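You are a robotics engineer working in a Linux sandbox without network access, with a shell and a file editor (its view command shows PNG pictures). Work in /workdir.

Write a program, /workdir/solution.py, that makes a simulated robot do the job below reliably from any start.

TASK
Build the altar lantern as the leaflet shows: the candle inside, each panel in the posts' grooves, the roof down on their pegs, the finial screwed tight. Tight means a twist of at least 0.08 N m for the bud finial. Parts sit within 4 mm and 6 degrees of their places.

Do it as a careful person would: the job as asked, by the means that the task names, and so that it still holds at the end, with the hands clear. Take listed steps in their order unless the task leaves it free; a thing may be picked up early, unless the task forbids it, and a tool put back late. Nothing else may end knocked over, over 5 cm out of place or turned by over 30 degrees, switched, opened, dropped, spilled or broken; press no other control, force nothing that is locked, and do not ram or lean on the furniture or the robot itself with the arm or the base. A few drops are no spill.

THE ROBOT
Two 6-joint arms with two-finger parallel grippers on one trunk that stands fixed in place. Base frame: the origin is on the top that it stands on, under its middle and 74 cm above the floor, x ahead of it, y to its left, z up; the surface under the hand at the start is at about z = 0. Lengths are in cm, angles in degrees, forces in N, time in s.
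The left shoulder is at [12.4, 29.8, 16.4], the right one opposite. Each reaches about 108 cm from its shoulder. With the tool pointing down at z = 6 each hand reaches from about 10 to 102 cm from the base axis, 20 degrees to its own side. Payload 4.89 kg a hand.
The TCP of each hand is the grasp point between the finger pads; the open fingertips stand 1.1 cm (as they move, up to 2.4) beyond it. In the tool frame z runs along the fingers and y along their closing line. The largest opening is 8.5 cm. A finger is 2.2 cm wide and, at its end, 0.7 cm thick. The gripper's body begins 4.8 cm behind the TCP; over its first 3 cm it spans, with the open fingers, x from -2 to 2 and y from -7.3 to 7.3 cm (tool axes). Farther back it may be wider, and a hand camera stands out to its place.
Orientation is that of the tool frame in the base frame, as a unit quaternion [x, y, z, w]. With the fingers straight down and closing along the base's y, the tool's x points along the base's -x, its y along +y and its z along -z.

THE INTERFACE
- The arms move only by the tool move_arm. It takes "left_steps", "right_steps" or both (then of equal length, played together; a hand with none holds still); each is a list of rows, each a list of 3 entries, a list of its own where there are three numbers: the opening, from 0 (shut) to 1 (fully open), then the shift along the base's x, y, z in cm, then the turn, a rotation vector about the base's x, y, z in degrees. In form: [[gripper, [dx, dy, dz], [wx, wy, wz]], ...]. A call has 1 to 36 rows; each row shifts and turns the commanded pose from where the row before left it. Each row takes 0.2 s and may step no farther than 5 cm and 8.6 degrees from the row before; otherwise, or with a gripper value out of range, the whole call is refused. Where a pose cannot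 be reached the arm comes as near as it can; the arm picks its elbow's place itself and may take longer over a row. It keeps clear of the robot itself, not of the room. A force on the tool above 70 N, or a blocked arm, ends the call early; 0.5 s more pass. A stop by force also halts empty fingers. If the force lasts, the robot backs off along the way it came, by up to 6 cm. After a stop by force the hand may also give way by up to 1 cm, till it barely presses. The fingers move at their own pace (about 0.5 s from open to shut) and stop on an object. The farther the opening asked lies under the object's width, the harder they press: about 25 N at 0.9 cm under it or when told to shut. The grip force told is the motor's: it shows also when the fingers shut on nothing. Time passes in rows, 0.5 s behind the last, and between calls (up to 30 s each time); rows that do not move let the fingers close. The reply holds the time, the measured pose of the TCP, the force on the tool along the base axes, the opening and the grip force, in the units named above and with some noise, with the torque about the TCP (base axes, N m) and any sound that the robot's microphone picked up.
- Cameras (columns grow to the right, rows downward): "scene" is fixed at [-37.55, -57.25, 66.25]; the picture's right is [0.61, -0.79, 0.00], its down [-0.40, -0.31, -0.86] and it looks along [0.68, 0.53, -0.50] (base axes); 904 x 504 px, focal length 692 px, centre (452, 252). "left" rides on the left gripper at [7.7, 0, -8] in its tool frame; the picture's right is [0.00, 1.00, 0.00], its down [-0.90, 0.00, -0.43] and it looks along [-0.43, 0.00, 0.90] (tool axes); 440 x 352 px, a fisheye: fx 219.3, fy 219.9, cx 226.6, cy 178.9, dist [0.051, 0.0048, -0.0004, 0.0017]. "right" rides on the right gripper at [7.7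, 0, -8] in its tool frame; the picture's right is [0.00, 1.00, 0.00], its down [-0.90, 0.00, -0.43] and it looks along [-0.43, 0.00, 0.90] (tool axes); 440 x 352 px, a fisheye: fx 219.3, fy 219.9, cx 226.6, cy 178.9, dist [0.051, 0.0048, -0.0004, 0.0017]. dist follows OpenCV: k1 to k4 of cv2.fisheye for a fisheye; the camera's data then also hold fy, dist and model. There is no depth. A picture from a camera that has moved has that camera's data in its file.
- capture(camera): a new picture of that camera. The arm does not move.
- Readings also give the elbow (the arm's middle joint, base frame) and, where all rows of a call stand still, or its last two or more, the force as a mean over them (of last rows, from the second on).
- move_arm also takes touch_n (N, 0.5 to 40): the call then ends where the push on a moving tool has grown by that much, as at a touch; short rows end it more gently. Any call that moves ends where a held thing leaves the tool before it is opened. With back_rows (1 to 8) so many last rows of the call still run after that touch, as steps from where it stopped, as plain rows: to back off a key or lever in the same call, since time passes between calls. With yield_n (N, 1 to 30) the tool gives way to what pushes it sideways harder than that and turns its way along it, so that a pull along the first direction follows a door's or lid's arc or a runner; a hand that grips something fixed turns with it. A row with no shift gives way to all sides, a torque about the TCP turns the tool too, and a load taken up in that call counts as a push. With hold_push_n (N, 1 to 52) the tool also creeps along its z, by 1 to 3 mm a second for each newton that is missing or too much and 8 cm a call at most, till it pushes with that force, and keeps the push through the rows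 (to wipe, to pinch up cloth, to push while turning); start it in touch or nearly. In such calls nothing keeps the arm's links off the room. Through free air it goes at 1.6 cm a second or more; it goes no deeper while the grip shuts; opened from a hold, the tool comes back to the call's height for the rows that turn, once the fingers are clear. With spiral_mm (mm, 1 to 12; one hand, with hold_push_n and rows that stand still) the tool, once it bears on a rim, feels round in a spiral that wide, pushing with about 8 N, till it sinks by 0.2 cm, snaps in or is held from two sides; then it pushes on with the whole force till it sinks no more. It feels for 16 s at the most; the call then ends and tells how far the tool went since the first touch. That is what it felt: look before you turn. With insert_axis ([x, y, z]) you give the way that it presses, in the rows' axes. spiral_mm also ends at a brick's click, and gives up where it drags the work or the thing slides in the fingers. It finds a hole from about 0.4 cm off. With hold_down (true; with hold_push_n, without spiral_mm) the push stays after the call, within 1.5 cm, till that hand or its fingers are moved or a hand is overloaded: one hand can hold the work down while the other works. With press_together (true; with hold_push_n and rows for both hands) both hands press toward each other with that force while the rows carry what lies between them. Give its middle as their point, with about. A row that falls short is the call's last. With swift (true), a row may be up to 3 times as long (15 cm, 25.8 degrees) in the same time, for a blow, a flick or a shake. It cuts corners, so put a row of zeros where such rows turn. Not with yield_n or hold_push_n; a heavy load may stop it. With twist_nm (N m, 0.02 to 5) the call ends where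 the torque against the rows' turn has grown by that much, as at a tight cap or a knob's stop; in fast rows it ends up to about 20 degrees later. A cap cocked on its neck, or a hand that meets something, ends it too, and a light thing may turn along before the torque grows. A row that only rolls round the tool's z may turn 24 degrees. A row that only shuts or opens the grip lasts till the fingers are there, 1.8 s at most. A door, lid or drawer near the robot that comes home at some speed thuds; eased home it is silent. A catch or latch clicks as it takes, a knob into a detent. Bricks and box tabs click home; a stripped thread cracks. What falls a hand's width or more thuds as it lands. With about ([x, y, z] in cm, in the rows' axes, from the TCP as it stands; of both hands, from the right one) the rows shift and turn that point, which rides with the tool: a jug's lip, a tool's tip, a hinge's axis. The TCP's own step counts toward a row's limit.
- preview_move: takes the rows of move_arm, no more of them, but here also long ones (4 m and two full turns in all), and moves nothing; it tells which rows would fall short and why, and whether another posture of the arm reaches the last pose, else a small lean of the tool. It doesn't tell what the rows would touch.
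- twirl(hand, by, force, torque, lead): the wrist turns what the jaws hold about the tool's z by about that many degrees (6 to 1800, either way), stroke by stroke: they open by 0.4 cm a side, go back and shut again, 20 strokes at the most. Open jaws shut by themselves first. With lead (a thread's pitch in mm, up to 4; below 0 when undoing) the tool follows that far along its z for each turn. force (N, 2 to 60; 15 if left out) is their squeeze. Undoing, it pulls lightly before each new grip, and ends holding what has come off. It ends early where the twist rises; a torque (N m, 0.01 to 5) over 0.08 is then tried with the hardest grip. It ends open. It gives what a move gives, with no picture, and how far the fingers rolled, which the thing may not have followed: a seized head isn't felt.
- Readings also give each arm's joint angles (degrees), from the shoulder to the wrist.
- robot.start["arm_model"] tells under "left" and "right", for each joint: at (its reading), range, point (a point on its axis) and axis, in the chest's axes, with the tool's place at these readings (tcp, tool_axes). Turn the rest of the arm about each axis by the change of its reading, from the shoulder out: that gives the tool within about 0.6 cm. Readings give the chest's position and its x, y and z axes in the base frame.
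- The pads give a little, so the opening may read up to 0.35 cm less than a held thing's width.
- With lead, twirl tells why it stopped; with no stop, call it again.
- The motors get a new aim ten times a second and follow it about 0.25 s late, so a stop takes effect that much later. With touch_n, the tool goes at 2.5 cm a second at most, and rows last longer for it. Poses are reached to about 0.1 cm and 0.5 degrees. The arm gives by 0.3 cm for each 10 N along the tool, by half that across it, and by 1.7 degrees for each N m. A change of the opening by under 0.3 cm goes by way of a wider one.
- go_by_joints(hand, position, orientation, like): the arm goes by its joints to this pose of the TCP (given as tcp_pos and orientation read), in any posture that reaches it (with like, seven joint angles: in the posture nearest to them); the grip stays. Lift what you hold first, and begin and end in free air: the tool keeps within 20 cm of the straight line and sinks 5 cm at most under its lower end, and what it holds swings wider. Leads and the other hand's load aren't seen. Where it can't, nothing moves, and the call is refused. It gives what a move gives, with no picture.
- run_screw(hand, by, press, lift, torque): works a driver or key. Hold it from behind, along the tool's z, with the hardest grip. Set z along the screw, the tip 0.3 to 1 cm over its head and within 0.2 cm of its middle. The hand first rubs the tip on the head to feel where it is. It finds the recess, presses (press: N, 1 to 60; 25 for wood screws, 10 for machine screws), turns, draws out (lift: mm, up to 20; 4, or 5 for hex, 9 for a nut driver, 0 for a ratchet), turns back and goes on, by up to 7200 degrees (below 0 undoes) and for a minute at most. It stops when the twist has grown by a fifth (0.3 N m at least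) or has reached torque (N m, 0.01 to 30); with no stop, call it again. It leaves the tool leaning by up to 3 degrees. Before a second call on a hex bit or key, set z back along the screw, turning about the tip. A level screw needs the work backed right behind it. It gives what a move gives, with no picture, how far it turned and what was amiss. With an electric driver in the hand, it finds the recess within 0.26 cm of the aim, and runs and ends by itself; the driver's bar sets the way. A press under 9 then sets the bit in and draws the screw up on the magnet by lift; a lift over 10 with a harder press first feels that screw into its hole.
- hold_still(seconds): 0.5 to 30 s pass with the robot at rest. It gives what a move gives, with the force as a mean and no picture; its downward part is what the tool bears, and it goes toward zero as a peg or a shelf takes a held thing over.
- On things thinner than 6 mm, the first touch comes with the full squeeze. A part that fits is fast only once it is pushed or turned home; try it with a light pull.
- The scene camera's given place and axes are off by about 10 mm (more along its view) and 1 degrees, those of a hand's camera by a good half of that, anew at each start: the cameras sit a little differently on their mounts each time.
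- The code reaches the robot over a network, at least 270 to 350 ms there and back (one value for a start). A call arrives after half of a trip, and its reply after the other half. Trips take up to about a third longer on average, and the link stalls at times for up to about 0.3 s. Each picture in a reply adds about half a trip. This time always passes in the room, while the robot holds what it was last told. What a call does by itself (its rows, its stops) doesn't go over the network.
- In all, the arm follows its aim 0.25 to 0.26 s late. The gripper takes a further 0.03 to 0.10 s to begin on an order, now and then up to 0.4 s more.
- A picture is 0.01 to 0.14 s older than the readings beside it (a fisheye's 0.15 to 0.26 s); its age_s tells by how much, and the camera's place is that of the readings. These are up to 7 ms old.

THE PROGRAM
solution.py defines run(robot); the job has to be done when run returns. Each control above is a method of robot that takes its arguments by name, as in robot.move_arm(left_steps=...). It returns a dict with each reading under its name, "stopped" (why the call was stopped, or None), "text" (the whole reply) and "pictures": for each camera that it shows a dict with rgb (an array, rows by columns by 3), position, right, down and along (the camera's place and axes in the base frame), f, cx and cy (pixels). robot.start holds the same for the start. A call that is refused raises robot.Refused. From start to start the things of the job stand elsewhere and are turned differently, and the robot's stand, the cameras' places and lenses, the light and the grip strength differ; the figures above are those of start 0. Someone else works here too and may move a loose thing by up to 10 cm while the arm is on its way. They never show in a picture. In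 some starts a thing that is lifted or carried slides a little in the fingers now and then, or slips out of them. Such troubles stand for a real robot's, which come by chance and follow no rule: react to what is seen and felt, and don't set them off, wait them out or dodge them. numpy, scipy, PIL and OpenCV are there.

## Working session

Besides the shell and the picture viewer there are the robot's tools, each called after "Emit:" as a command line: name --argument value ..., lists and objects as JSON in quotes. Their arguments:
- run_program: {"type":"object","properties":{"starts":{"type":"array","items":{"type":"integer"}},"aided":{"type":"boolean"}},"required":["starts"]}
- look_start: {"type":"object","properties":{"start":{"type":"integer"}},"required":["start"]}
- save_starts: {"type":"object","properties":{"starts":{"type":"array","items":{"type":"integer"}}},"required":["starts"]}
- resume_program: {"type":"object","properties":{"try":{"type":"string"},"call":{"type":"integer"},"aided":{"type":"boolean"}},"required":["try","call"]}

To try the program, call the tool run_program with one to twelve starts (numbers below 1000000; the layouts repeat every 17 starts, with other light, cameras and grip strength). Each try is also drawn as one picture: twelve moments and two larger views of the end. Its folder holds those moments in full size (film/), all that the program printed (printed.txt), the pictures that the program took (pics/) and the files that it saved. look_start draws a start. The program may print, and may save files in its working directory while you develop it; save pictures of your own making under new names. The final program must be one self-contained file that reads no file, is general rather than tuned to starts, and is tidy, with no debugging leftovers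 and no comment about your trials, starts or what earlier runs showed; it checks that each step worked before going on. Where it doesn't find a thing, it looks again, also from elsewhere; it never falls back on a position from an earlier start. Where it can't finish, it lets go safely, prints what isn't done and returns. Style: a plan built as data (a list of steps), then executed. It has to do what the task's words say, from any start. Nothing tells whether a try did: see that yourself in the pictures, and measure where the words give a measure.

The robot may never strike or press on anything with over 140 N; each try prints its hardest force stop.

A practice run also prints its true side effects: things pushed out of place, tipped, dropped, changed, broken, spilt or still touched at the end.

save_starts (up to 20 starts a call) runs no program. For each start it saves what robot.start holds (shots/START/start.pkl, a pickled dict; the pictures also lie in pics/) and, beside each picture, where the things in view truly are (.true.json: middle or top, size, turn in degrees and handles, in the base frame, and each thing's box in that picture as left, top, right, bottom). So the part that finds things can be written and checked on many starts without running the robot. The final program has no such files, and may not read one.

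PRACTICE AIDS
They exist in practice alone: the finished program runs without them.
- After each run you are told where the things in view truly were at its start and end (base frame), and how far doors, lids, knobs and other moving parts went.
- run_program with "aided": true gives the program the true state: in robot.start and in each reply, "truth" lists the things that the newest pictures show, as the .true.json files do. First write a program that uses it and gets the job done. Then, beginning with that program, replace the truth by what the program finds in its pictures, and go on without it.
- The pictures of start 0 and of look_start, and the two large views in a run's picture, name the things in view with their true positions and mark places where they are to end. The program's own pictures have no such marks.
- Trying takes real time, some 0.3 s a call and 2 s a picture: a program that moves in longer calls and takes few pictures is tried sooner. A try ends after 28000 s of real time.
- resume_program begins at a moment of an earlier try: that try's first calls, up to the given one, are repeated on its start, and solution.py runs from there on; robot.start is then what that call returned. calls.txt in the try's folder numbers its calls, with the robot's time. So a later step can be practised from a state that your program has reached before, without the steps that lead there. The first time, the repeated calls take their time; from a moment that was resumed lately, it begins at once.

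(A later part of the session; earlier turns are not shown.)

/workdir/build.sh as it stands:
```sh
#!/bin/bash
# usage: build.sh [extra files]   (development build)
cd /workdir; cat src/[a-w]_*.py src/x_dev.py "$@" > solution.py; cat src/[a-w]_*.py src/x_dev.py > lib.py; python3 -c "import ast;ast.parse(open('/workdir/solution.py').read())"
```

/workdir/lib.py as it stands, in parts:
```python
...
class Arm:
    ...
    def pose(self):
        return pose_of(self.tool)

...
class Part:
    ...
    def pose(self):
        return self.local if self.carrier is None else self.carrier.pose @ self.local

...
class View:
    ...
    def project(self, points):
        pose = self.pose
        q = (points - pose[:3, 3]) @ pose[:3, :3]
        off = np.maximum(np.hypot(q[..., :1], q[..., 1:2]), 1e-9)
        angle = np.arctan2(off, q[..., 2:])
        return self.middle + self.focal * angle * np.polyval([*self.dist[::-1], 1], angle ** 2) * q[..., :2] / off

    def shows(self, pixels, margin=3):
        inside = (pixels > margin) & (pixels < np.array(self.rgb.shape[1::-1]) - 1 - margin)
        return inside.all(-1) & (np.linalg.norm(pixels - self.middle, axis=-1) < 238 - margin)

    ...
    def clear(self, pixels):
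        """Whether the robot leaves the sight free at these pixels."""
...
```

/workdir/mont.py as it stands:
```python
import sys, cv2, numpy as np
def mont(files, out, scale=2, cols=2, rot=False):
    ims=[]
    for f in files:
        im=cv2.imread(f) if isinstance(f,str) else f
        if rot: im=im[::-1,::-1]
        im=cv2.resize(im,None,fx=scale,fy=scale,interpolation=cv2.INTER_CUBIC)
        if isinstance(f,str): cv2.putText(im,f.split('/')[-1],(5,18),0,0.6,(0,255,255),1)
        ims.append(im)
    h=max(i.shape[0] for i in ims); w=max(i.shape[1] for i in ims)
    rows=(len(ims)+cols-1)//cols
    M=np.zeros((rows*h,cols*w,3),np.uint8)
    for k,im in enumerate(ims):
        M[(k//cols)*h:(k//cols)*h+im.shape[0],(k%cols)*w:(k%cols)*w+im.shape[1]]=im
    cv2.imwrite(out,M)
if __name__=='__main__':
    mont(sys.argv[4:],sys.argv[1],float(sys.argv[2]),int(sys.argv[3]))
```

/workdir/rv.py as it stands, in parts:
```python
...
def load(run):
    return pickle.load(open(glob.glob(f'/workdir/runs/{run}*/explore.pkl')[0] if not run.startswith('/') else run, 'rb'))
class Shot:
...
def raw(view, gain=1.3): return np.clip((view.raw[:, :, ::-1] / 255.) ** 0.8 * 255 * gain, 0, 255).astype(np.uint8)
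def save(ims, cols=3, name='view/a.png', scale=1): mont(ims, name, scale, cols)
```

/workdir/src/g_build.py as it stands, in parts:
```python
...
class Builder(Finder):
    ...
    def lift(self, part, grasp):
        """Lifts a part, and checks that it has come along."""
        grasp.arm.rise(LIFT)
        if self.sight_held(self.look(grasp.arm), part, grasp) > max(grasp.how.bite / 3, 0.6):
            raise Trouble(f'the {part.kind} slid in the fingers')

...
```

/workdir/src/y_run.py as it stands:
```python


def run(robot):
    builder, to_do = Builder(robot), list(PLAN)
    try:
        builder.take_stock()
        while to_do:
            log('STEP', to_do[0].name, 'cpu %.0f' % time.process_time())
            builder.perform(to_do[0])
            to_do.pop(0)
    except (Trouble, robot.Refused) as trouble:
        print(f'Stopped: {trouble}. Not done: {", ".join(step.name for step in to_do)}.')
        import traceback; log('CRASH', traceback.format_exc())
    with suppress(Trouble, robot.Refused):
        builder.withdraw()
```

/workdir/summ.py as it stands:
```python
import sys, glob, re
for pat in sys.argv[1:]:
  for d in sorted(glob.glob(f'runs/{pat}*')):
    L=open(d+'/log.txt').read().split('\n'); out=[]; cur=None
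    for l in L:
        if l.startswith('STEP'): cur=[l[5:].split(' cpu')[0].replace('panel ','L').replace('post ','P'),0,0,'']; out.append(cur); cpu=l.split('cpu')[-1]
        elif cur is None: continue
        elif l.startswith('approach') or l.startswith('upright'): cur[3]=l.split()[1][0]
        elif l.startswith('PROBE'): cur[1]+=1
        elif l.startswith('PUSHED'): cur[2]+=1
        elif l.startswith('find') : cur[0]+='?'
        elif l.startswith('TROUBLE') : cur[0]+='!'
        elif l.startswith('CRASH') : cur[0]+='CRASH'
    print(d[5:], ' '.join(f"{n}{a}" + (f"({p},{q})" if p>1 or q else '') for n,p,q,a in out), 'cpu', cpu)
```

Emit:
run_program --starts '[300,301,302,303]' --aided true

```text
start 300: the program ran to its end; ended at 1610 s after 802 calls; force stops 0; side effects: none; picture: runs/022_start300/film.png
truly, at the start (base frame, cm): lantern base middle [24.6, -3.2, 2.0], turned 48.0 degrees; battery candle middle [9.1, 3.9, 3.1], turned -84.0 degrees; lantern post middle [18.6, 21.4, 7.0], turned 1.0 degrees; pierced panel middle [31.4, 30.7, 5.4], turned 8.0 degrees; lantern post middle [23.2, 21.5, 7.0], turned 1.0 degrees; pierced panel middle [31.8, 27.7, 5.4], turned 8.0 degrees; lantern post middle [18.7, 16.9, 7.0], turned 1.0 degrees; pierced panel middle [32.3, 24.8, 5.4], turned 8.0 degrees; lantern post middle [23.3, 17.0, 7.0], turned 1.0 degrees; pierced panel middle [32.7, 21.8, 5.4], turned 8.0 degrees; lantern post middle [18.9, 12.4, 7.0], turned 1.0 degrees; pierced panel middle [33.1, 18.8, 5.4], turned 8.0 degrees; lantern post middle [23.5, 12.5, 7.0], turned 1.0 degrees; pierced panel middle [33.5, 15.9, 5.4], turned 8.0 degrees; lantern roof middle [23.1, -29.1, 3.2], turned 0.0 degrees; bud finial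 middle [8.3, -14.1, 2.1], turned 52.0 degrees
truly, at the end (base frame, cm): lantern base middle [24.6, -3.2, 2.0], turned 48.0 degrees; lantern post middle [22.6, 3.1, 7.8], turned 108.0 degrees; lantern post middle [26.7, -9.4, 7.8], turned -72.0 degrees; pierced panel middle [23.5, -8.8, 8.2], turned -12.0 degrees; pierced panel middle [19.2, -5.0, 8.2], turned -71.0 degrees; lantern post middle [20.3, -8.1, 7.8], turned -132.0 degrees; pierced panel middle [20.4, 0.7, 8.2], turned -132.0 degrees; lantern post middle [18.2, -1.8, 7.8], turned 168.0 degrees; lantern roof middle [24.7, -3.1, 16.5], turned -12.0 degrees; bud finial middle [24.7, -3.1, 20.6], turned 69.0 degrees; lantern leaflet middle [49.6, 4.6, 13.3], turned -88.0 degrees; post block middle [20.9, 17.0, 1.2], turned -88.0 degrees
candle: the candle slid in the fingers
post 1: the post slid in the fingers
post 3: it slipped out of the fingers
post 4: it slipped out of the fingers
panel 1: the panel slid in the fingers
panel 4: it slipped out of the fingers
roof: the roof slid in the fingers

start 301: the program ran to its end; ended at 1558 s after 797 calls; force stops 0; side effects: none; picture: runs/022_start301/film.png
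truly, at the start (base frame, cm): lantern base middle [24.5, -3.1, 2.0], turned 159.0 degrees; battery candle middle [18.4, -26.0, 3.1], turned -108.0 degrees; lantern post middle [25.3, 25.3, 7.0], turned -18.0 degrees; pierced panel middle [38.6, 26.5, 5.4], turned -3.0 degrees; lantern post middle [29.7, 23.9, 7.0], turned -18.0 degrees; pierced panel middle [38.5, 23.5, 5.4], turned -3.0 degrees; lantern post middle [23.9, 21.0, 7.0], turned -18.0 degrees; pierced panel middle [38.4, 20.6, 5.4], turned -3.0 degrees; lantern post middle [28.2, 19.6, 7.0], turned -18.0 degrees; pierced panel middle [38.2, 17.6, 5.4], turned -3.0 degrees; lantern post middle [22.5, 16.7, 7.0], turned -18.0 degrees; pierced panel middle [38.1, 14.6, 5.4], turned -3.0 degrees; lantern post middle [26.8, 15.3, 7.0], turned -18.0 degrees; pierced panel middle [37.9, 11.6, 5.4], turned -3.0 degrees; lantern roof middle [40.0, -29.3, 3.2], turned 102.0 degrees; bud finial middle [17.2, -32.8, 2.1], turned -119.0 degrees
truly, at the end (base frame, cm): lantern base middle [24.5, -3.1, 2.0], turned 159.0 degrees; lantern post middle [25.5, -9.6, 7.8], turned -81.0 degrees; pierced panel middle [22.4, -8.4, 8.2], turned -21.0 degrees; pierced panel middle [18.8, -4.0, 8.2], turned -81.0 degrees; lantern post middle [19.3, -7.2, 7.8], turned -141.0 degrees; lantern post middle [18.3, -0.7, 7.8], turned 159.0 degrees; lantern roof middle [24.4, -3.1, 16.5], turned 99.0 degrees; bud finial middle [24.4, -3.1, 20.6], turned -80.0 degrees; lantern leaflet middle [56.3, 4.5, 13.3], turned -90.0 degrees; post block middle [26.1, 20.3, 1.2], turned -108.0 degrees
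candle: it slipped out of the fingers
post 1: it slipped out of the fingers
post 5: it slipped out of the fingers
panel 1: it slipped out of the fingers
panel 5: it slipped out of the fingers
roof: it slipped out of the fingers
finial on its stud: it slipped out of the fingers

start 302: the program ran to its end; ended at 1271 s after 589 calls; force stops 0; side effects: none; picture: runs/022_start302/film.png
truly, at the start (base frame, cm): lantern base middle [13.8, 14.8, 2.0], turned -105.0 degrees; battery candle middle [46.8, 13.8, 3.1], turned 22.0 degrees; lantern post middle [27.6, 47.2, 7.0], turned -15.0 degrees; pierced panel middle [43.3, 45.9, 5.4], turned -1.0 degrees; lantern post middle [32.0, 46.0, 7.0], turned -15.0 degrees; pierced panel middle [43.3, 42.9, 5.4], turned -1.0 degrees; lantern post middle [26.4, 42.8, 7.0], turned -15.0 degrees; pierced panel middle [43.2, 39.9, 5.4], turned -1.0 degrees; lantern post middle [30.9, 41.6, 7.0], turned -15.0 degrees; pierced panel middle [43.1, 36.9, 5.4], turned -1.0 degrees; lantern post middle [25.3, 38.5, 7.0], turned -15.0 degrees; pierced panel middle [43.1, 33.9, 5.4], turned -1.0 degrees; lantern post middle [29.7, 37.3, 7.0], turned -15.0 degrees; pierced panel middle [43.0, 30.9, 5.4], turned -1.0 degrees; lantern roof middle [38.7, -3.2, 3.2], turned 24.0 degrees; bud finial middle [25.1, -19.2, 2.1], turned 60.0 degrees
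truly, at the end (base frame, cm): lantern base middle [13.8, 14.8, 2.0], turned -105.0 degrees; lantern post middle [18.5, 10.1, 7.8], turned -45.0 degrees; pierced panel middle [15.3, 9.2, 8.2], turned 15.0 degrees; pierced panel middle [9.8, 10.7, 8.2], turned -44.0 degrees; lantern post middle [12.2, 8.4, 7.8], turned -105.0 degrees; lantern post middle [7.5, 13.0, 7.8], turned -165.0 degrees; lantern roof middle [13.8, 14.8, 16.5], turned 15.0 degrees; bud finial middle [13.8, 14.8, 20.6], turned 77.0 degrees

start 303: the program ran to its end; ended at 1229 s after 576 calls; force stops 0; side effects: none; picture: runs/022_start303/film.png
truly, at the start (base frame, cm): lantern base middle [23.6, -9.9, 2.0], turned 11.0 degrees; battery candle middle [37.0, -44.7, 3.1], turned -30.0 degrees; lantern post middle [22.5, 24.1, 7.0], turned -21.0 degrees; pierced panel middle [39.0, 23.8, 5.4], turned -1.0 degrees; lantern post middle [26.8, 22.4, 7.0], turned -21.0 degrees; pierced panel middle [39.0, 20.8, 5.4], turned -1.0 degrees; lantern post middle [20.8, 19.9, 7.0], turned -21.0 degrees; pierced panel middle [38.9, 17.8, 5.4], turned -1.0 degrees; lantern post middle [25.1, 18.2, 7.0], turned -21.0 degrees; pierced panel middle [38.9, 14.8, 5.4], turned -1.0 degrees; lantern post middle [19.2, 15.7, 7.0], turned -21.0 degrees; pierced panel middle [38.9, 11.8, 5.4], turned -1.0 degrees; lantern post middle [23.5, 14.0, 7.0], turned -21.0 degrees; pierced panel middle [38.8, 8.8, 5.4], turned -1.0 degrees; lantern roof middle [31.5, -30.5, 3.2], turned -90.0 degrees; bud finial middle [11.5, -25.6, 2.1], turned 42.0 degrees
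truly, at the end (base frame, cm): lantern base middle [23.6, -9.9, 2.0], turned 11.0 degrees; lantern post middle [19.3, -4.9, 7.8], turned 131.0 degrees; pierced panel middle [19.3, -13.6, 8.2], turned -50.0 degrees; lantern post middle [21.4, -16.1, 7.8], turned -110.0 degrees; pierced panel middle [18.2, -8.0, 8.2], turned 71.0 degrees; lantern post middle [17.1, -11.1, 7.8], turned -169.0 degrees; lantern roof middle [23.6, -9.9, 16.5], turned -49.0 degrees; bud finial middle [23.6, -9.9, 20.6], turned 54.0 degrees; lantern leaflet middle [54.6, -7.2, 13.3], turned -90.0 degrees
```

```bash
cd /workdir; python summ.py 022; grep -E "STEP|INJECT|held|PROBE|ENTRY|PUSHED|HOME|TROUBLE|LOCATE|locate|INSPECT" runs/022_start300/log.txt | cut -c1-170 | head -150
```

```text
022_start300 candle!l(2,0) P1!l(2,0) P2l P3!l(1,1) P4!l P5l(1,1) P6l L1!l(3,2) L2l L3l L4!l L5l L6l roof!l(2,0) finial on its studl(3,2) finial tightl cpu  129
022_start301 candle!l P1!l P2l P3l P4l P5!l P6l L1!l L2l L3l L4l L5!l L6l roof!l finial on its stud!l finial tightl cpu  131
022_start302 candlel P1r P2l P3l P4r(1,1) P5l P6l L1r L2r L3r L4l L5l L6l roofl finial on its studl(1,1) finial tightl cpu  116
022_start303 candler P1r P2r P3r P4r P5r P6r L1r L2r L3r L4r L5r L6r roofr finial on its studl finial tightl cpu  109
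STEP candle cpu 54
INJECT candle ('slide', 1.4)
held candle [0.38 0.67 0.79 0.82 0.84 0.68 0.61] foot [0.05 0.   1.44] turn [-0.    0.54 -0.  ]
held candle [0.9  0.67 0.84 0.84 0.82 0.66 0.58] foot [0.09 0.   1.39] turn [-0.    0.73 -0.  ]
PROBE candle [0. 0. 0.]
ENTRY True foot mm [0.08 0.49 0.42]
HOME True foot mm [0.08 0.49 0.42]
TROUBLE the candle slid in the fingers
held candle [0.77 0.63 0.4  0.25 0.27 0.24 0.24] foot [ 0.07 -0.   -0.08] turn [-0.    0.49 -0.  ]
held candle [0.71 0.66 0.23 0.31 0.27 0.25 0.39] foot [ 0.09 -0.   -0.1 ] turn [-0.    0.65 -0.  ]
PROBE candle [0. 0. 0.]
ENTRY True foot mm [-0.18 -0.37 -0.01]
HOME True foot mm [-0.18 -0.37 -0.01]
INSPECT candle 0.87 43 [-0.02 -0.02  0.04 -0.05 -0.08  0.  ]
STEP post 1 cpu 60
INJECT post 1 ('slide', 1.5)
held post [0.73 0.66 0.64 0.76 0.77 0.67 0.66 0.64] foot [-0.03  0.02  1.48] turn [-0.05  0.06  0.07]
held post [0.83 0.66 0.65 0.76 0.76 0.64 0.66 0.63] foot [-0.04  0.02  1.48] turn [-0.07  0.07 -0.11]
PROBE post [0. 0. 0.]
ENTRY False foot mm [ 0.38 -0.01 10.4 ]
HOME True foot mm [ 0.42 -0.11  0.09]
TROUBLE the post slid in the fingers
held post [0.8  0.7  0.66 0.65 0.62 0.64 0.63 0.57] foot [ 0.05  0.01 -0.03] turn [-0.03  0.35  0.13]
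held post [0.84 0.76 0.69 0.64 0.6  0.63 0.62 0.58] foot [-0.01  0.02 -0.  ] turn [-0.07  0.18  0.1 ]
PROBE post [0. 0. 0.]
ENTRY False foot mm [-0.07 -0.34 12.61]
HOME True foot mm [ 0.69 -0.08  1.11]
INSPECT post 0.86 128 [ 0.02  0.01 -0.03  0.09  0.16 -0.36]
STEP post 2 cpu 68
INJECT post 2 ('late slide', 1.2)
held post [0.66 0.66 0.78 0.81 0.81 0.71 0.66 0.62] foot [0.03 0.01 1.23] turn [-0.02  0.16 -0.46]
PROBE post [0. 0. 0.]
ENTRY False foot mm [ 0.48  0.21 12.73]
HOME True foot mm [ 0.29 -0.23  0.33]
INSPECT post 0.98 117 [ 0.02  0.   -0.01 -0.03  0.18  0.03]
STEP post 3 cpu 71
INJECT post 3 ('late slide', 2.2)
   [499] l 7r  pose=[18.57 21.5  17.07 11.59 -0.13  0.1 ] miss=[-0.79  0.5  -1.83] F=[-0.4 -0.2  0.5] w=0.94 g=0.1 stopped in row 7 (left hand): the held thing left the t
TROUBLE it slipped out of the fingers
locate seats [1.04, 1.04, 0.34]
LOCATE post 1.04 [18.61 21.41  6.99] [-0. -0.  1.]
held post [0.82 0.72 0.66 0.65 0.61 0.63 0.63 0.58] foot [-0.08  0.02  0.01] turn [-0.03 -0.25 -3.06]
held post [0.93 0.87 0.74 0.77 0.67 0.66 0.68 0.58] foot [-0.05  0.03  0.04] turn [-0.06 -0.02 -3.6 ]
PROBE post [0. 0. 0.]
ENTRY True foot mm [ 0.3  -0.07 18.4 ]
PUSHED 0 foot mm [-0.56  0.03 14.5 ]
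HOME True foot mm [-0.22  0.07  1.2 ]
INSPECT post 0.94 141 [ 0.03  0.01 -0.05  0.01  0.24  0.88]
STEP post 4 cpu 78
INJECT post 4 ('fall', 1.5)
TROUBLE it slipped out of the fingers
locate seats [1.01, 1.01, 0.34]
LOCATE post 1.01 [23.4  12.54  6.99] [-0.  0.  1.]
held post [0.81 0.67 0.66 0.64 0.62 0.65 0.65 0.59] foot [ 0.04 -0.01 -0.03] turn [0.03 0.3  0.45]
held post [0.89 0.83 0.72 0.61 0.62 0.64 0.63 0.58] foot [-0.03 -0.01 -0.02] turn [ 0.06 -0.01  0.13]
PROBE post [0. 0. 0.]
ENTRY False foot mm [-0.25  0.26 12.  ]
HOME True foot mm [-0.1   0.17  1.  ]
INSPECT post 0.94 127 [ 0.02 -0.01 -0.02 -0.05  0.23 -0.02]
STEP post 5 cpu 86
held post [0.82 0.66 0.67 0.65 0.61 0.63 0.61 0.58] foot [ 0.03  0.01 -0.01] turn [-0.02  0.18 -0.06]
held post [0.94 0.87 0.73 0.65 0.64 0.64 0.65 0.61] foot [-0.03  0.01 -0.  ] turn [-0.   -0.03  2.92]
PROBE post [0. 0. 0.]
ENTRY True foot mm [ 0.26 -0.33 17.31]
PUSHED 0 foot mm [-0.   -0.02 11.7 ]
HOME True foot mm [ 0.49 -0.14  0.91]
INSPECT post 0.96 149 [ 0.03  0.   -0.02  0.03  0.2   0.94]
STEP post 6 cpu 90
held post [0.82 0.7  0.68 0.65 0.63 0.63 0.61 0.61] foot [-0.    0.01 -0.02] turn [-0.03  0.11 -0.03]
held post [0.92 0.85 0.7  0.68 0.6  0.61 0.61 0.58] foot [-0.04  0.01  0.01] turn [-0.04  0.03 -0.1 ]
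PROBE post [0. 0. 0.]
ENTRY False foot mm [-0.46  0.03 11.7 ]
HOME True foot mm [-0.21 -0.16  0.9 ]
INSPECT post 0.95 126 [ 0.03  0.01 -0.05  0.06  0.14 -0.3 ]
STEP panel 1 cpu 95
INJECT panel 1 ('slide', 3.0)
held panel [0.62] foot [ 0.34 -0.11  2.99] turn [ 0.62  1.74 -0.64]
held panel [0.61] foot [ 0.34 -0.11  3.  ] turn [ 0.62  1.68 -0.63]
PROBE panel [0. 0. 0.]
ENTRY True foot mm [ 0.15 -1.38 16.6 ]
PUSHED 0 foot mm [ 0.22 -1.31 16.4 ]
held panel [0.65] foot [ 0.2  -0.11  2.9 ] turn [ 0.54  1.2  -0.48]
PROBE panel [0. 0. 0.]
ENTRY True foot mm [-0.35  0.04 17.66]
PUSHED 0 foot mm [-0.29  0.15  6.46]
HOME True foot mm [-0.16 -0.37  1.36]
TROUBLE the panel slid in the fingers
PROBE panel [0. 0. 0.]
ENTRY False foot mm [-0.25  0.12 92.5 ]
HOME True foot mm [ 0.41  0.8  16.9 ]
INSPECT panel 0.86 52 [-0.02  0.   -0.06 -0.05 -0.08  0.17]
STEP panel 2 cpu 100
INJECT panel 2 ('slide', 2.0)
PROBE panel [0. 0. 0.]
ENTRY False foot mm [-0.17  0.17 92.3 ]
HOME True foot mm [-0.12 -0.65 19.4 ]
INSPECT panel 0.96 48 [-0.03  0.   -0.02 -0.01 -0.09  0.44]
STEP panel 3 cpu 103
INJECT panel 3 ('late slide', 2.95)
held panel [0.85] foot [ 0.17 -0.1   2.93] turn [ 0.54  1.01 -0.17]
PROBE panel [0. 0. 0.]
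ENTRY False foot mm [-0.41  0.6  91.4 ]
HOME True foot mm [-0.06  0.35  0.3 ]
INSPECT panel 0.96 52 [-0.02 -0.   -0.01  0.01 -0.07 -0.35]
STEP panel 4 cpu 106
INJECT panel 4 ('fall', 1.5)
TROUBLE it slipped out of the fingers
locate seats [0.96, 0.96, 0.48]
LOCATE panel 0.96 [32.27 24.7   5.38] [-0.01 -0.    1.  ]
PROBE panel [0. 0. 0.]
ENTRY False foot mm [-0.46  0.21 92.1 ]
HOME True foot mm [0.12 0.54 9.3 ]
INSPECT panel 0.86 48 [-0.02  0.01 -0.04 -0.02 -0.06 -0.28]
STEP panel 5 cpu 112
PROBE panel [0. 0. 0.]
ENTRY False foot mm [ 0.2  -0.41 90.1 ]
HOME True foot mm [ 0.2  -0.32  0.  ]
INSPECT panel 0.92 47 [-0.02 -0.02 -0.06  0.08 -0.08 -0.16]
STEP panel 6 cpu 116
PROBE panel [0. 0. 0.]
ENTRY False foot mm [-0.52  0.21 91.8 ]
HOME True foot mm [-0.61 -0.14 -0.1 ]
INSPECT panel 0.91 36 [-0.    0.    0.   -0.01  0.    0.09]
STEP roof cpu 119
INJECT roof ('slide', 0.8)
held roof [0.84 0.79 0.82 0.82] foot [-0.01  0.01  0.83] turn [-0.02  0.1  -0.18]
held roof [0.88 0.81 0.82 0.83] foot [-0.02  0.01  0.87] turn [-0.03  0.01 -0.19]
PROBE roof [0. 0. 0.]
ENTRY False foot mm [ 0.34 -0.28 -0.3 ]
HOME True foot mm [ 0.2  -0.31 -0.3 ]
TROUBLE the roof slid in the fingers
held roof [0.89 0.83 0.82 0.29] foot [-0.04  0.01  0.02] turn [-0.02 -0.01 -0.16]
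held roof [0.86 0.79 0.78 0.3 ] foot [-0.04 -0.    0.05] turn [-0.01 -0.15 -0.14]
PROBE roof [0. 0. 0.]
ENTRY False foot mm [ 0.47 -0.12  1.9 ]
HOME True foot mm [ 0.55 -0.29  0.5 ]
INSPECT roof 0.94 205 [ 0.    0.    0.01 -0.2   0.04  0.01]
STEP finial on its stud cpu 124
INJECT finial on its stud ('slide', 0.9)
held finial [0.94 0.82 0.76 0.77 0.67] foot [ 0.1 -0.   0.5] turn [-0.   -0.93  0.  ]
held finial [0.89 0.82 0.73 0.7  0.63] foot [ 0.04 -0.01  0.58] turn [-0.   -1.52  0.  ]
PROBE finial [0. 0. 0.]
ENTRY True foot mm [-0.08 -0.13  7.53]
PUSHED 0 foot mm [-0.46  0.35  3.52]
held finial [0.84 0.76 0.7  0.67 0.56] foot [-0.03 -0.01  0.64] turn [-0.   -2.08  0.  ]
PROBE finial [0. 0. 0.]
ENTRY True foot mm [0.15 0.14 3.1 ]
PUSHED 0 foot mm [ 0.21 -0.07  3.1 ]
held finial [0.8  0.59 0.68 0.61 0.58] foot [-0.09 -0.02  0.69] turn [-0.   -2.65  0.  ]
PROBE finial [0.71 0.71 0.  ]
```

```bash
cd /workdir; grep -E "INJECT|TROUBLE|LOCATE|locate|held (roof|finial)" runs/022_start301/log.txt | cut -c1-170;  grep -hE "held (roof|finial|candle)" runs/022_start30[23]/log.txt | cut -c1-170
```

```text
INJECT candle ('fall', 3)
TROUBLE it slipped out of the fingers
locate seats [1.1, 0.39]
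LOCATE candle 1.1 [ 18.29 -25.82   2.16] [ 0. -0.  1.]
INJECT post 1 ('fall', 3)
TROUBLE it slipped out of the fingers
locate seats [1.06, 1.06, 0.23]
LOCATE post 1.06 [22.48 16.75  7.  ] [-0. -0.  1.]
INJECT post 5 ('fall', 5)
TROUBLE it slipped out of the fingers
locate seats [1.03, 1.03, 0.2]
LOCATE post 1.03 [28.25 19.58  7.  ] [-0. -0.  1.]
INJECT panel 1 ('fall', 3)
TROUBLE it slipped out of the fingers
locate seats [1.06, 1.06, 0.36]
LOCATE panel 1.06 [37.9  11.59  5.42] [0. 0. 1.]
INJECT panel 5 ('fall', 5)
TROUBLE it slipped out of the fingers
locate seats [0.98, 0.98, 0.88]
LOCATE panel 0.98 [38.49 23.83  5.39] [0.01 0.02 1.  ]
INJECT roof ('fall', 3)
TROUBLE it slipped out of the fingers
locate seats [1.08, 0.34]
LOCATE roof 1.08 [ 40.03 -29.21   3.04] [0. 0. 1.]
held roof [0.89 0.83 0.82 0.29] foot [-0.02  0.01  0.  ] turn [-0.04 -0.05  0.  ]
held roof [0.87 0.81 0.8  0.27] foot [-0.02  0.01  0.  ] turn [-0.06 -0.01  0.08]
INJECT finial on its stud ('fall', 3)
TROUBLE it slipped out of the fingers
locate seats [1.1, 0.1]
LOCATE finial 1.1 [ 17.43 -33.02   2.07] [-0.  0.  1.]
held finial [ 1.    0.87  0.73  0.18 -0.01] foot [ 0.03 -0.01 -0.11] turn [0.  0.3 0. ]
held finial [0.96 0.83 0.69 0.1  0.05] foot [ 0.05 -0.01 -0.11] turn [0.  0.4 0. ]
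held candle [0.84 0.7  0.68 0.31 0.32 0.3  0.28] foot [ 0.05 -0.01 -0.03] turn [0.   0.08 0.  ]
held candle [0.66 0.63 0.45 0.31 0.31 0.28 0.35] foot [ 0.09 -0.01 -0.06] turn [0.  0.3 0. ]
held roof [0.86 0.82 0.81 0.26] foot [-0.    0.01  0.03] turn [-0.03 -0.23 -0.03]
held roof [0.87 0.82 0.81 0.27] foot [-0.01  0.    0.03] turn [-0.03 -0.25 -0.04]
held finial [0.76 0.73 0.76 0.12 0.08] foot [ 0.03 -0.01 -0.12] turn [0.   0.35 0.  ]
held finial [0.82 0.75 0.66 0.3  0.17] foot [ 0.05 -0.01 -0.12] turn [0.   0.61 0.  ]
held candle [0.89 0.61 0.59 0.32 0.3  0.33 0.32] foot [ 0.05  0.01 -0.11] turn [-0.    0.26  0.  ]
held candle [0.79 0.64 0.31 0.33 0.31 0.32 0.36] foot [ 0.1   0.02 -0.15] turn [-0.    0.43  0.  ]
held roof [0.91 0.84 0.83 0.26] foot [-0.02  0.03 -0.04] turn [-0.07  0.22 -0.2 ]
held roof [0.87 0.82 0.81 0.26] foot [-0.05  0.04 -0.02] turn [-0.1  -0.2  -0.21]
held finial [0.84 0.55 0.33 0.19 0.11] foot [ 0.07  0.02 -0.1 ] turn [ 0.    0.45 -0.  ]
held finial [0.87 0.53 0.33 0.09 0.12] foot [ 0.09  0.03 -0.12] turn [ 0.    0.67 -0.  ]
```

```bash
cd /workdir; awk '/STEP finial on/{f=1} f' runs/022_start300/log.txt | grep -E "STEP|INJECT|held|PROBE|ENTRY|PUSHED|HOME|TROUBLE|LOCATE|locate|INSPECT|TWIRL" | cut -c1-200 | tail -18; sed -i 's|max(grasp.how.bite / 3, 0.6)|grasp.how.bite / 4|' src/g_build.py
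cat > faults.py <<'E'
FAULTS = {
 304: {'post 2': [('drop', 0.5)], 'panel 2': [('drop', 0.5)]},
 305: {'candle': [('drop', 0.3)], 'finial on its stud': [('drop', 0.3)], 'roof': [('drop', 0.1)]},
 306: {'panel 1': [('drop', 0.4)], 'panel 5': [('drop', 0.6)]},
 307: {'post 1': [('drop', 0.6)], 'post 6': [('drop', 0.4)]},
}
E
./build.sh src/y_run.py src/z_dev.py
```

```text
PUSHED 0 foot mm [-0.46  0.35  3.52]
held finial [0.84 0.76 0.7  0.67 0.56] foot [-0.03 -0.01  0.64] turn [-0.   -2.08  0.  ]
PROBE finial [0. 0. 0.]
ENTRY True foot mm [0.15 0.14 3.1 ]
PUSHED 0 foot mm [ 0.21 -0.07  3.1 ]
held finial [0.8  0.59 0.68 0.61 0.58] foot [-0.09 -0.02  0.69] turn [-0.   -2.65  0.  ]
PROBE finial [0.71 0.71 0.  ]
ENTRY True foot mm [-0.74 -0.1   2.24]
HOME True foot mm [-0.19 -0.91  2.14]
INSPECT finial 0.92 33 [-0.05 -0.06 -0.11 -0.09 -0.04  0.  ]
STEP finial tight cpu 129
INSPECT finial 0.82 38 [ 0.01  0.01 -0.16  0.   -0.12  0.  ]
TWIRL 1.0 [   0.09    0.04   -0.11 -179.79    0.01    0.26] 
TWIRL 2.0 [  -0.03   -0.02   -0.19 -180.09   -0.26    0.01] 
TWIRL 3.0 [  -0.08   -0.05   -0.2  -180.19   -0.31   -0.14] 
TWIRL 4.0 [  -0.03    0.01   -0.23 -180.04   -0.48   -0.34] 
TWIRL 5.0 [  -0.04    0.03   -0.35 -179.79   -0.16   -0.2 ] 
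TWIRL 5.886111111111111 [  -0.02   -0.08   -0.48 -120.85   -0.11   -0.92] the twist at the wrist rose to the torque asked for
```

Emit:
run_program --starts '[304,305,306,307]' --aided true

```text
start 304: the program ran to its end; ended at 428 s after 181 calls; force stops 0; side effects: none; picture: runs/023_start304/film.png
truly, at the start (base frame, cm): lantern base middle [8.2, -17.8, 2.0], turned 120.0 degrees; battery candle middle [33.0, -10.7, 3.1], turned 168.0 degrees; lantern post middle [10.7, 12.9, 7.0], turned 27.0 degrees; pierced panel middle [34.1, 15.2, 5.4], turned -8.0 degrees; lantern post middle [14.8, 15.0, 7.0], turned 27.0 degrees; pierced panel middle [33.6, 12.2, 5.4], turned -8.0 degrees; lantern post middle [12.8, 8.9, 7.0], turned 27.0 degrees; pierced panel middle [33.2, 9.3, 5.4], turned -8.0 degrees; lantern post middle [16.9, 11.0, 7.0], turned 27.0 degrees; pierced panel middle [32.7, 6.3, 5.4], turned -8.0 degrees; lantern post middle [14.8, 4.9, 7.0], turned 27.0 degrees; pierced panel middle [32.3, 3.3, 5.4], turned -8.0 degrees; lantern post middle [18.9, 7.0, 7.0], turned 27.0 degrees; pierced panel middle [31.9, 0.4, 5.4], turned -8.0 degrees; lantern roof middle [30.7, -27.6, 3.2], turned -5.0 degrees; bud finial middle [21.0, -42.5, 2.1], turned 76.0 degrees
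truly, at the end (base frame, cm): lantern base middle [8.2, -17.8, 2.0], turned 120.0 degrees; battery candle middle [8.1, -17.8, 6.3], turned 138.0 degrees; lantern post middle [10.7, 13.1, 7.0], turned 27.0 degrees; pierced panel middle [34.1, 15.2, 5.4], turned -8.0 degrees; lantern post middle [14.8, 15.1, 7.0], turned 26.0 degrees; pierced panel middle [33.6, 12.2, 5.4], turned -8.0 degrees; lantern post middle [3.2, 5.8, 1.0], turned -81.0 degrees; pierced panel middle [33.2, 9.3, 5.4], turned -8.0 degrees; lantern post middle [16.8, 11.1, 7.0], turned 26.0 degrees; pierced panel middle [32.7, 6.3, 5.4], turned -8.0 degrees; lantern post middle [14.8, -17.8, 7.8], turned 1.0 degrees; pierced panel middle [32.3, 3.3, 5.4], turned -8.0 degrees; lantern post middle [18.8, 7.1, 7.0], turned 26.0 degrees; pierced panel middle [31.9, 0.4, 5.4], turned -8.0 degrees; lantern roof middle [30.7, -27.6, 3.2], turned -5.0 degrees; bud finial middle [21.0, -42.5, 2.1], turned 76.0 degrees
post 2: it slipped out of the fingers
post 2: no arm can take the post to its place
post 2: no arm can take the post to its place
post 2: no arm can take the post to its place
post 2: no arm can take the post to its place
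Stopped: post 2 failed 5 times. Not done: post 2, post 3, post 4, post 5, post 6, panel 1, panel 2, panel 3, panel 4, panel 5, panel 6, roof, finial on its stud, finial tight.

start 305: the program ran to its end; ended at 1486 s after 698 calls; force stops 0; side effects: none; picture: runs/023_start305/film.png
truly, at the start (base frame, cm): lantern base middle [35.1, 8.2, 2.0], turned 102.0 degrees; battery candle middle [20.9, -24.6, 3.1], turned 76.0 degrees; lantern post middle [12.6, 23.8, 7.0], turned 1.0 degrees; pierced panel middle [41.2, 44.8, 5.4], turned -3.0 degrees; lantern post middle [17.2, 23.9, 7.0], turned 2.0 degrees; pierced panel middle [41.0, 41.8, 5.4], turned -3.0 degrees; lantern post middle [12.7, 19.3, 7.0], turned 1.0 degrees; pierced panel middle [40.9, 38.8, 5.4], turned -3.0 degrees; lantern post middle [17.3, 19.4, 7.0], turned 1.0 degrees; pierced panel middle [40.7, 35.8, 5.4], turned -3.0 degrees; lantern post middle [12.8, 14.8, 7.0], turned 1.0 degrees; pierced panel middle [40.6, 32.8, 5.4], turned -3.0 degrees; lantern post middle [17.4, 14.9, 7.0], turned 1.0 degrees; pierced panel middle [40.5, 29.8, 5.4], turned -3.0 degrees; lantern roof middle [37.5, -16.1, 3.2], turned -120.0 degrees; bud finial middle [8.4, -4.7, 2.1], turned -91.0 degrees
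truly, at the end (base frame, cm): lantern base middle [35.2, 8.3, 2.0], turned 102.0 degrees; lantern post middle [36.5, 1.8, 7.8], turned -78.0 degrees; pierced panel middle [33.3, 2.9, 8.2], turned -19.0 degrees; pierced panel middle [29.6, 7.2, 8.2], turned -79.0 degrees; lantern post middle [30.2, 3.9, 7.8], turned -138.0 degrees; lantern post middle [28.9, 10.3, 7.8], turned 162.0 degrees; lantern roof middle [35.2, 8.3, 16.5], turned -78.0 degrees; bud finial middle [35.2, 8.3, 20.6], turned -81.0 degrees; lantern leaflet middle [62.1, 7.3, 13.3], turned -91.0 degrees; post block middle [15.0, 19.4, 1.2], turned -89.0 degrees
candle: it slipped out of the fingers
roof: it slipped out of the fingers
finial on its stud: it slipped out of the fingers

start 306: the program ran to its end; ended at 659 s after 313 calls; force stops 0; side effects: none; picture: runs/023_start306/film.png
truly, at the start (base frame, cm): lantern base middle [14.9, -9.1, 2.0], turned -95.0 degrees; battery candle middle [10.8, 10.6, 3.1], turned -156.0 degrees; lantern post middle [17.9, 18.2, 7.0], turned 0.0 degrees; pierced panel middle [32.4, 29.3, 5.4], turned 2.0 degrees; lantern post middle [22.5, 18.2, 7.0], turned 0.0 degrees; pierced panel middle [32.5, 26.3, 5.4], turned 2.0 degrees; lantern post middle [17.9, 13.7, 7.0], turned 0.0 degrees; pierced panel middle [32.7, 23.3, 5.4], turned 2.0 degrees; lantern post middle [22.5, 13.7, 7.0], turned 0.0 degrees; pierced panel middle [32.8, 20.3, 5.4], turned 2.0 degrees; lantern post middle [17.9, 9.2, 7.0], turned 0.0 degrees; pierced panel middle [32.9, 17.3, 5.4], turned 2.0 degrees; lantern post middle [22.5, 9.2, 7.0], turned 0.0 degrees; pierced panel middle [33.0, 14.3, 5.4], turned 2.0 degrees; lantern roof middle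 [27.1, -31.6, 3.2], turned -78.0 degrees; bud finial middle [32.6, -4.1, 2.1], turned 143.0 degrees
truly, at the end (base frame, cm): lantern base middle [14.9, -9.1, 2.0], turned -95.0 degrees; battery candle middle [14.9, -9.1, 6.3], turned 170.0 degrees; lantern post middle [15.4, -2.5, 7.8], turned 86.0 degrees; pierced panel middle [32.4, 29.3, 5.4], turned 2.0 degrees; lantern post middle [14.4, -15.7, 7.8], turned -95.0 degrees; pierced panel middle [32.5, 26.3, 5.4], turned 2.0 degrees; lantern post middle [20.9, -6.3, 7.8], turned 25.0 degrees; pierced panel middle [32.7, 23.3, 5.4], turned 2.0 degrees; lantern post middle [8.9, -11.9, 7.8], turned -155.0 degrees; pierced panel middle [32.8, 20.3, 5.4], turned 2.0 degrees; lantern post middle [20.3, -12.8, 7.8], turned -35.0 degrees; pierced panel middle [32.9, 17.3, 5.4], turned 2.0 degrees; lantern post middle [9.5, -5.4, 7.8], turned 145.0 degrees; pierced panel middle [31.3, 7.3, 1.4], turned -36.0 degrees; lantern roof middle [27.1, -31.6, 3.2], turned -78.0 degrees; bud finial middle [32.6, -4.1, 2.1], turned 143.0 degrees
panel 1: it slipped out of the fingers
panel 1: no arm can take the panel to its place
panel 1: no arm can take the panel to its place
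panel 1: no arm can take the panel to its place
panel 1: no arm can take the panel to its place
Stopped: panel 1 failed 5 times. Not done: panel 1, panel 2, panel 3, panel 4, panel 5, panel 6, roof, finial on its stud, finial tight.

start 307: the program ran to its end; ended at 1369 s after 416 calls; force stops 0; side effects: none; picture: runs/023_start307/film.png
truly, at the start (base frame, cm): lantern base middle [30.3, -14.9, 2.0], turned -180.0 degrees; battery candle middle [12.6, -24.7, 3.1], turned -28.0 degrees; lantern post middle [7.7, 16.8, 7.0], turned 13.0 degrees; pierced panel middle [31.7, 25.5, 5.4], turned -12.0 degrees; lantern post middle [12.2, 17.9, 7.0], turned 13.0 degrees; pierced panel middle [31.1, 22.5, 5.4], turned -12.0 degrees; lantern post middle [8.8, 12.4, 7.0], turned 13.0 degrees; pierced panel middle [30.4, 19.6, 5.4], turned -12.0 degrees; lantern post middle [13.2, 13.5, 7.0], turned 13.0 degrees; pierced panel middle [29.8, 16.7, 5.4], turned -12.0 degrees; lantern post middle [9.8, 8.1, 7.0], turned 13.0 degrees; pierced panel middle [29.2, 13.7, 5.4], turned -12.0 degrees; lantern post middle [14.3, 9.1, 7.0], turned 13.0 degrees; pierced panel middle [28.6, 10.8, 5.4], turned -12.0 degrees; lantern roof middle [31.0, -34.6, 3.2], turned 90.0 degrees; bud finial middle [26.9, 1.0, 2.1], turned -39.0 degrees
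truly, at the end (base frame, cm): lantern base middle [30.3, -14.9, 2.0], turned -180.0 degrees; battery candle middle [30.4, -15.0, 6.3], turned 2.0 degrees; lantern post middle [7.7, 16.9, 7.0], turned 13.0 degrees; pierced panel middle [31.7, 25.5, 5.4], turned -12.0 degrees; lantern post middle [12.2, 17.9, 7.0], turned 13.0 degrees; pierced panel middle [31.1, 22.5, 5.4], turned -12.0 degrees; lantern post middle [8.7, 12.5, 7.0], turned 13.0 degrees; pierced panel middle [30.4, 19.6, 5.4], turned -12.0 degrees; lantern post middle [13.2, 13.5, 7.0], turned 13.0 degrees; pierced panel middle [29.8, 16.7, 5.4], turned -12.0 degrees; lantern post middle [40.1, 2.0, 1.0], turned -170.0 degrees; pierced panel middle [29.2, 13.7, 5.4], turned -12.0 degrees; lantern post middle [14.2, 9.1, 7.0], turned 13.0 degrees; pierced panel middle [28.6, 10.8, 5.4], turned -12.0 degrees; lantern roof middle [31.0, -34.6, 3.2], turned 90.0 degrees; bud finial middle [27.2, 0.9, 2.1], turned -39.0 degrees
post 1: it slipped out of the fingers
post 1: the post is not to be found
post 1: the post is not to be found
post 1: the post is not to be found
post 1: the post is not to be found
Stopped: post 1 failed 5 times. Not done: post 1, post 2, post 3, post 4, post 5, post 6, panel 1, panel 2, panel 3, panel 4, panel 5, panel 6, roof, finial on its stud, finial tight.
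```

```bash
cd /workdir; for s in 304 305 306 307; do echo == $s; awk '/INJECT/{f=1} f' runs/023_start$s/log.txt | grep -E "INJECT|TROUBLE|LOCATE|locate|grasps|approach" | cut -c1-200 | (if [ $s = 305 ]; then grep -E "INJECT|LOCATE"; else head -14; fi); done
```

```text
== 304
INJECT post 2 ('drop', 0.5)
TROUBLE it slipped out of the fingers
locate seats [0.35, 0.35, 0.29]
locate peak [46.33 -1.93  4.81] [0.35 0.35 0.29 0.31 0.33 0.35 0.32 0.4  0.28 0.38 0.3  0.28 0.32 0.35 0.33 0.44 0.34 0.34 0.4  0.35 0.32 0.36 0.42 0.33 0.31 0.31 0.37]
locate peak [5.09 6.19 1.26] [0.35 0.35 0.29 0.31 0.33 0.35 0.32 0.4  0.28 0.38 0.3  0.28 0.32 0.35 0.33 0.44 0.34 0.34 0.4  0.35 0.32 0.36 0.42 0.33 0.31 0.31 0.37 0.7  0.64 0.64 0.64 0.71 0.8  0.76 
locate peak [43.32  3.58 10.  ] [0.35 0.35 0.29 0.31 0.33 0.35 0.32 0.4  0.28 0.38 0.3  0.28 0.32 0.35 0.33 0.44 0.34 0.34 0.4  0.35 0.32 0.36 0.42 0.33 0.31 0.31 0.37 0.7  0.64 0.64 0.64 0.71 0.8  0.
LOCATE post 0.93 [3.24 5.88 1.  ] [-0.99 -0.15  0.  ]
grasps [] 0
TROUBLE no arm can take the post to its place
grasps [] 0
TROUBLE no arm can take the post to its place
grasps [] 0
TROUBLE no arm can take the post to its place
grasps [] 0
== 305
INJECT candle ('drop', 0.3)
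LOCATE candle 1.05 [ 25.79 -13.93   2.05] [-0.  0.  1.]
INJECT roof ('drop', 0.1)
LOCATE roof 0.96 [ 37.29 -12.76   3.03] [0. 0. 1.]
INJECT finial on its stud ('drop', 0.3)
LOCATE finial 1.05 [18.3  -0.28  2.  ] [0. 0. 1.]
== 306
INJECT panel 1 ('drop', 0.4)
TROUBLE it slipped out of the fingers
locate seats [0.51, 0.51, 0.63]
locate peak [28.7   4.99  1.28] [0.51 0.51 0.63 1.  ]
locate peak [34.47 10.1   2.09] [0.51 0.51 0.63 1.   1.  ]
locate peak [-10.   -30.48   1.5 ] [0.51 0.51 0.63 1.   1.   0.24]
LOCATE panel 1.0 [31.34  7.33  1.38] [0.6  0.79 0.15]
grasps [] 0
grasps [] 0
grasps [] 0
TROUBLE no arm can take the panel to its place
grasps [] 0
grasps [] 0
grasps [] 0
== 307
INJECT post 1 ('drop', 0.6)
TROUBLE it slipped out of the fingers
locate seats [0.37, 0.37, 0.23]
locate peak [-11.11 -46.88   1.64] [0.37 0.37 0.23 0.13 0.28 0.16 0.11 0.14 0.21 0.19 0.18 0.2  0.16 0.21 0.21 0.2  0.21 0.18 0.13 0.14 0.14 0.24 0.24 0.17 0.16 0.2  0.19]
locate peak [40.48 -0.07  1.26] [0.37 0.37 0.23 0.13 0.28 0.16 0.11 0.14 0.21 0.19 0.18 0.2  0.16 0.21 0.21 0.2  0.21 0.18 0.13 0.14 0.14 0.24 0.24 0.17 0.16 0.2  0.19 0.31 0.4  0.48 0.33 0.38 0.38 0.
locate peak [62.5  15.87  1.7 ] [0.37 0.37 0.23 0.13 0.28 0.16 0.11 0.14 0.21 0.19 0.18 0.2  0.16 0.21 0.21 0.2  0.21 0.18 0.13 0.14 0.14 0.24 0.24 0.17 0.16 0.2  0.19 0.31 0.4  0.48 0.33 0.38 0.38 0.
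LOCATE post 0.52 [45.42  3.98  1.48] [ 0.1  -0.99  0.06]
locate seats [0.31, 0.31, 0.22]
locate peak [-11.11 -46.88   1.64] [0.31 0.31 0.22 0.13 0.28 0.16 0.11 0.14 0.21 0.19 0.18 0.2  0.16 0.21 0.21 0.2  0.21 0.18 0.13 0.14 0.14 0.24 0.24 0.17 0.16 0.2  0.19]
locate peak [65.43  9.5   6.56] [0.31 0.31 0.22 0.13 0.28 0.16 0.11 0.14 0.21 0.19 0.18 0.2  0.16 0.21 0.21 0.2  0.21 0.18 0.13 0.14 0.14 0.24 0.24 0.17 0.16 0.2  0.19 0.11 0.13 0.12 0.14 0.14 0.14 0.
locate peak [40.6  -0.6   1.05] [0.31 0.31 0.22 0.13 0.28 0.16 0.11 0.14 0.21 0.19 0.18 0.2  0.16 0.21 0.21 0.2  0.21 0.18 0.13 0.14 0.14 0.24 0.24 0.17 0.16 0.2  0.19 0.11 0.13 0.12 0.14 0.14 0.14 0.
LOCATE post 0.53 [45.37  4.94  1.  ] [-0.11  0.99 -0.  ]
locate seats [0.38, 0.38, 0.23]
locate peak [65.43 10.09 10.  ] [0.38 0.38 0.23 0.14 0.12 0.16 0.26 0.13 0.14 0.17 0.15 0.11 0.15 0.12 0.12 0.16 0.13 0.16 0.18 0.15 0.13 0.2  0.15 0.14 0.13 0.17 0.17]
```

```bash
cd /workdir; export OMP_NUM_THREADS=1; cat > t19.py <<'E'
from rv import *
ims=[]
for run,kind,at in (('023_start304','post',(3.2,5.8,1)),('023_start306','panel',(31.3,7.3,1.4)),('023_start307','post',(40.1,2,1))):
    O=load(run); best=[]
    for i,o in enumerate(O):
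        if o['lost'] and o['lost'][0]>5 and i>28:
            s=Shot(o); u=s.view.project(np.array([at],float))
            if s.view.shows(u,30)[0] and s.view.clear(u[None])[0,0]: best.append((np.linalg.norm(s.view.pose[:3,3]-at),i,u[0],s))
    print(run,[(i,round(d)) for d,i,_,_ in best][:14])
    for d,i,u,s in sorted(best[:8],key=lambda b:b[0])[:2]:
        im=cv2.getRectSubPix(raw(s.view),(150,120),tuple(map(float,u))); ims.append(cv2.resize(im,None,fx=3,fy=3,interpolation=cv2.INTER_CUBIC))
save(ims,2)
E
python t19.py
```

```text
023_start304 [(40, 41), (41, 36), (43, 45)]
023_start306 [(60, 37), (61, 39), (62, 42), (63, 38)]
023_start307 [(36, 34), (37, 42), (38, 47), (39, 37), (40, 36), (41, 38), (43, 42), (44, 43), (46, 49), (47, 39), (49, 53), (50, 44), (51, 49), (52, 49)]
```

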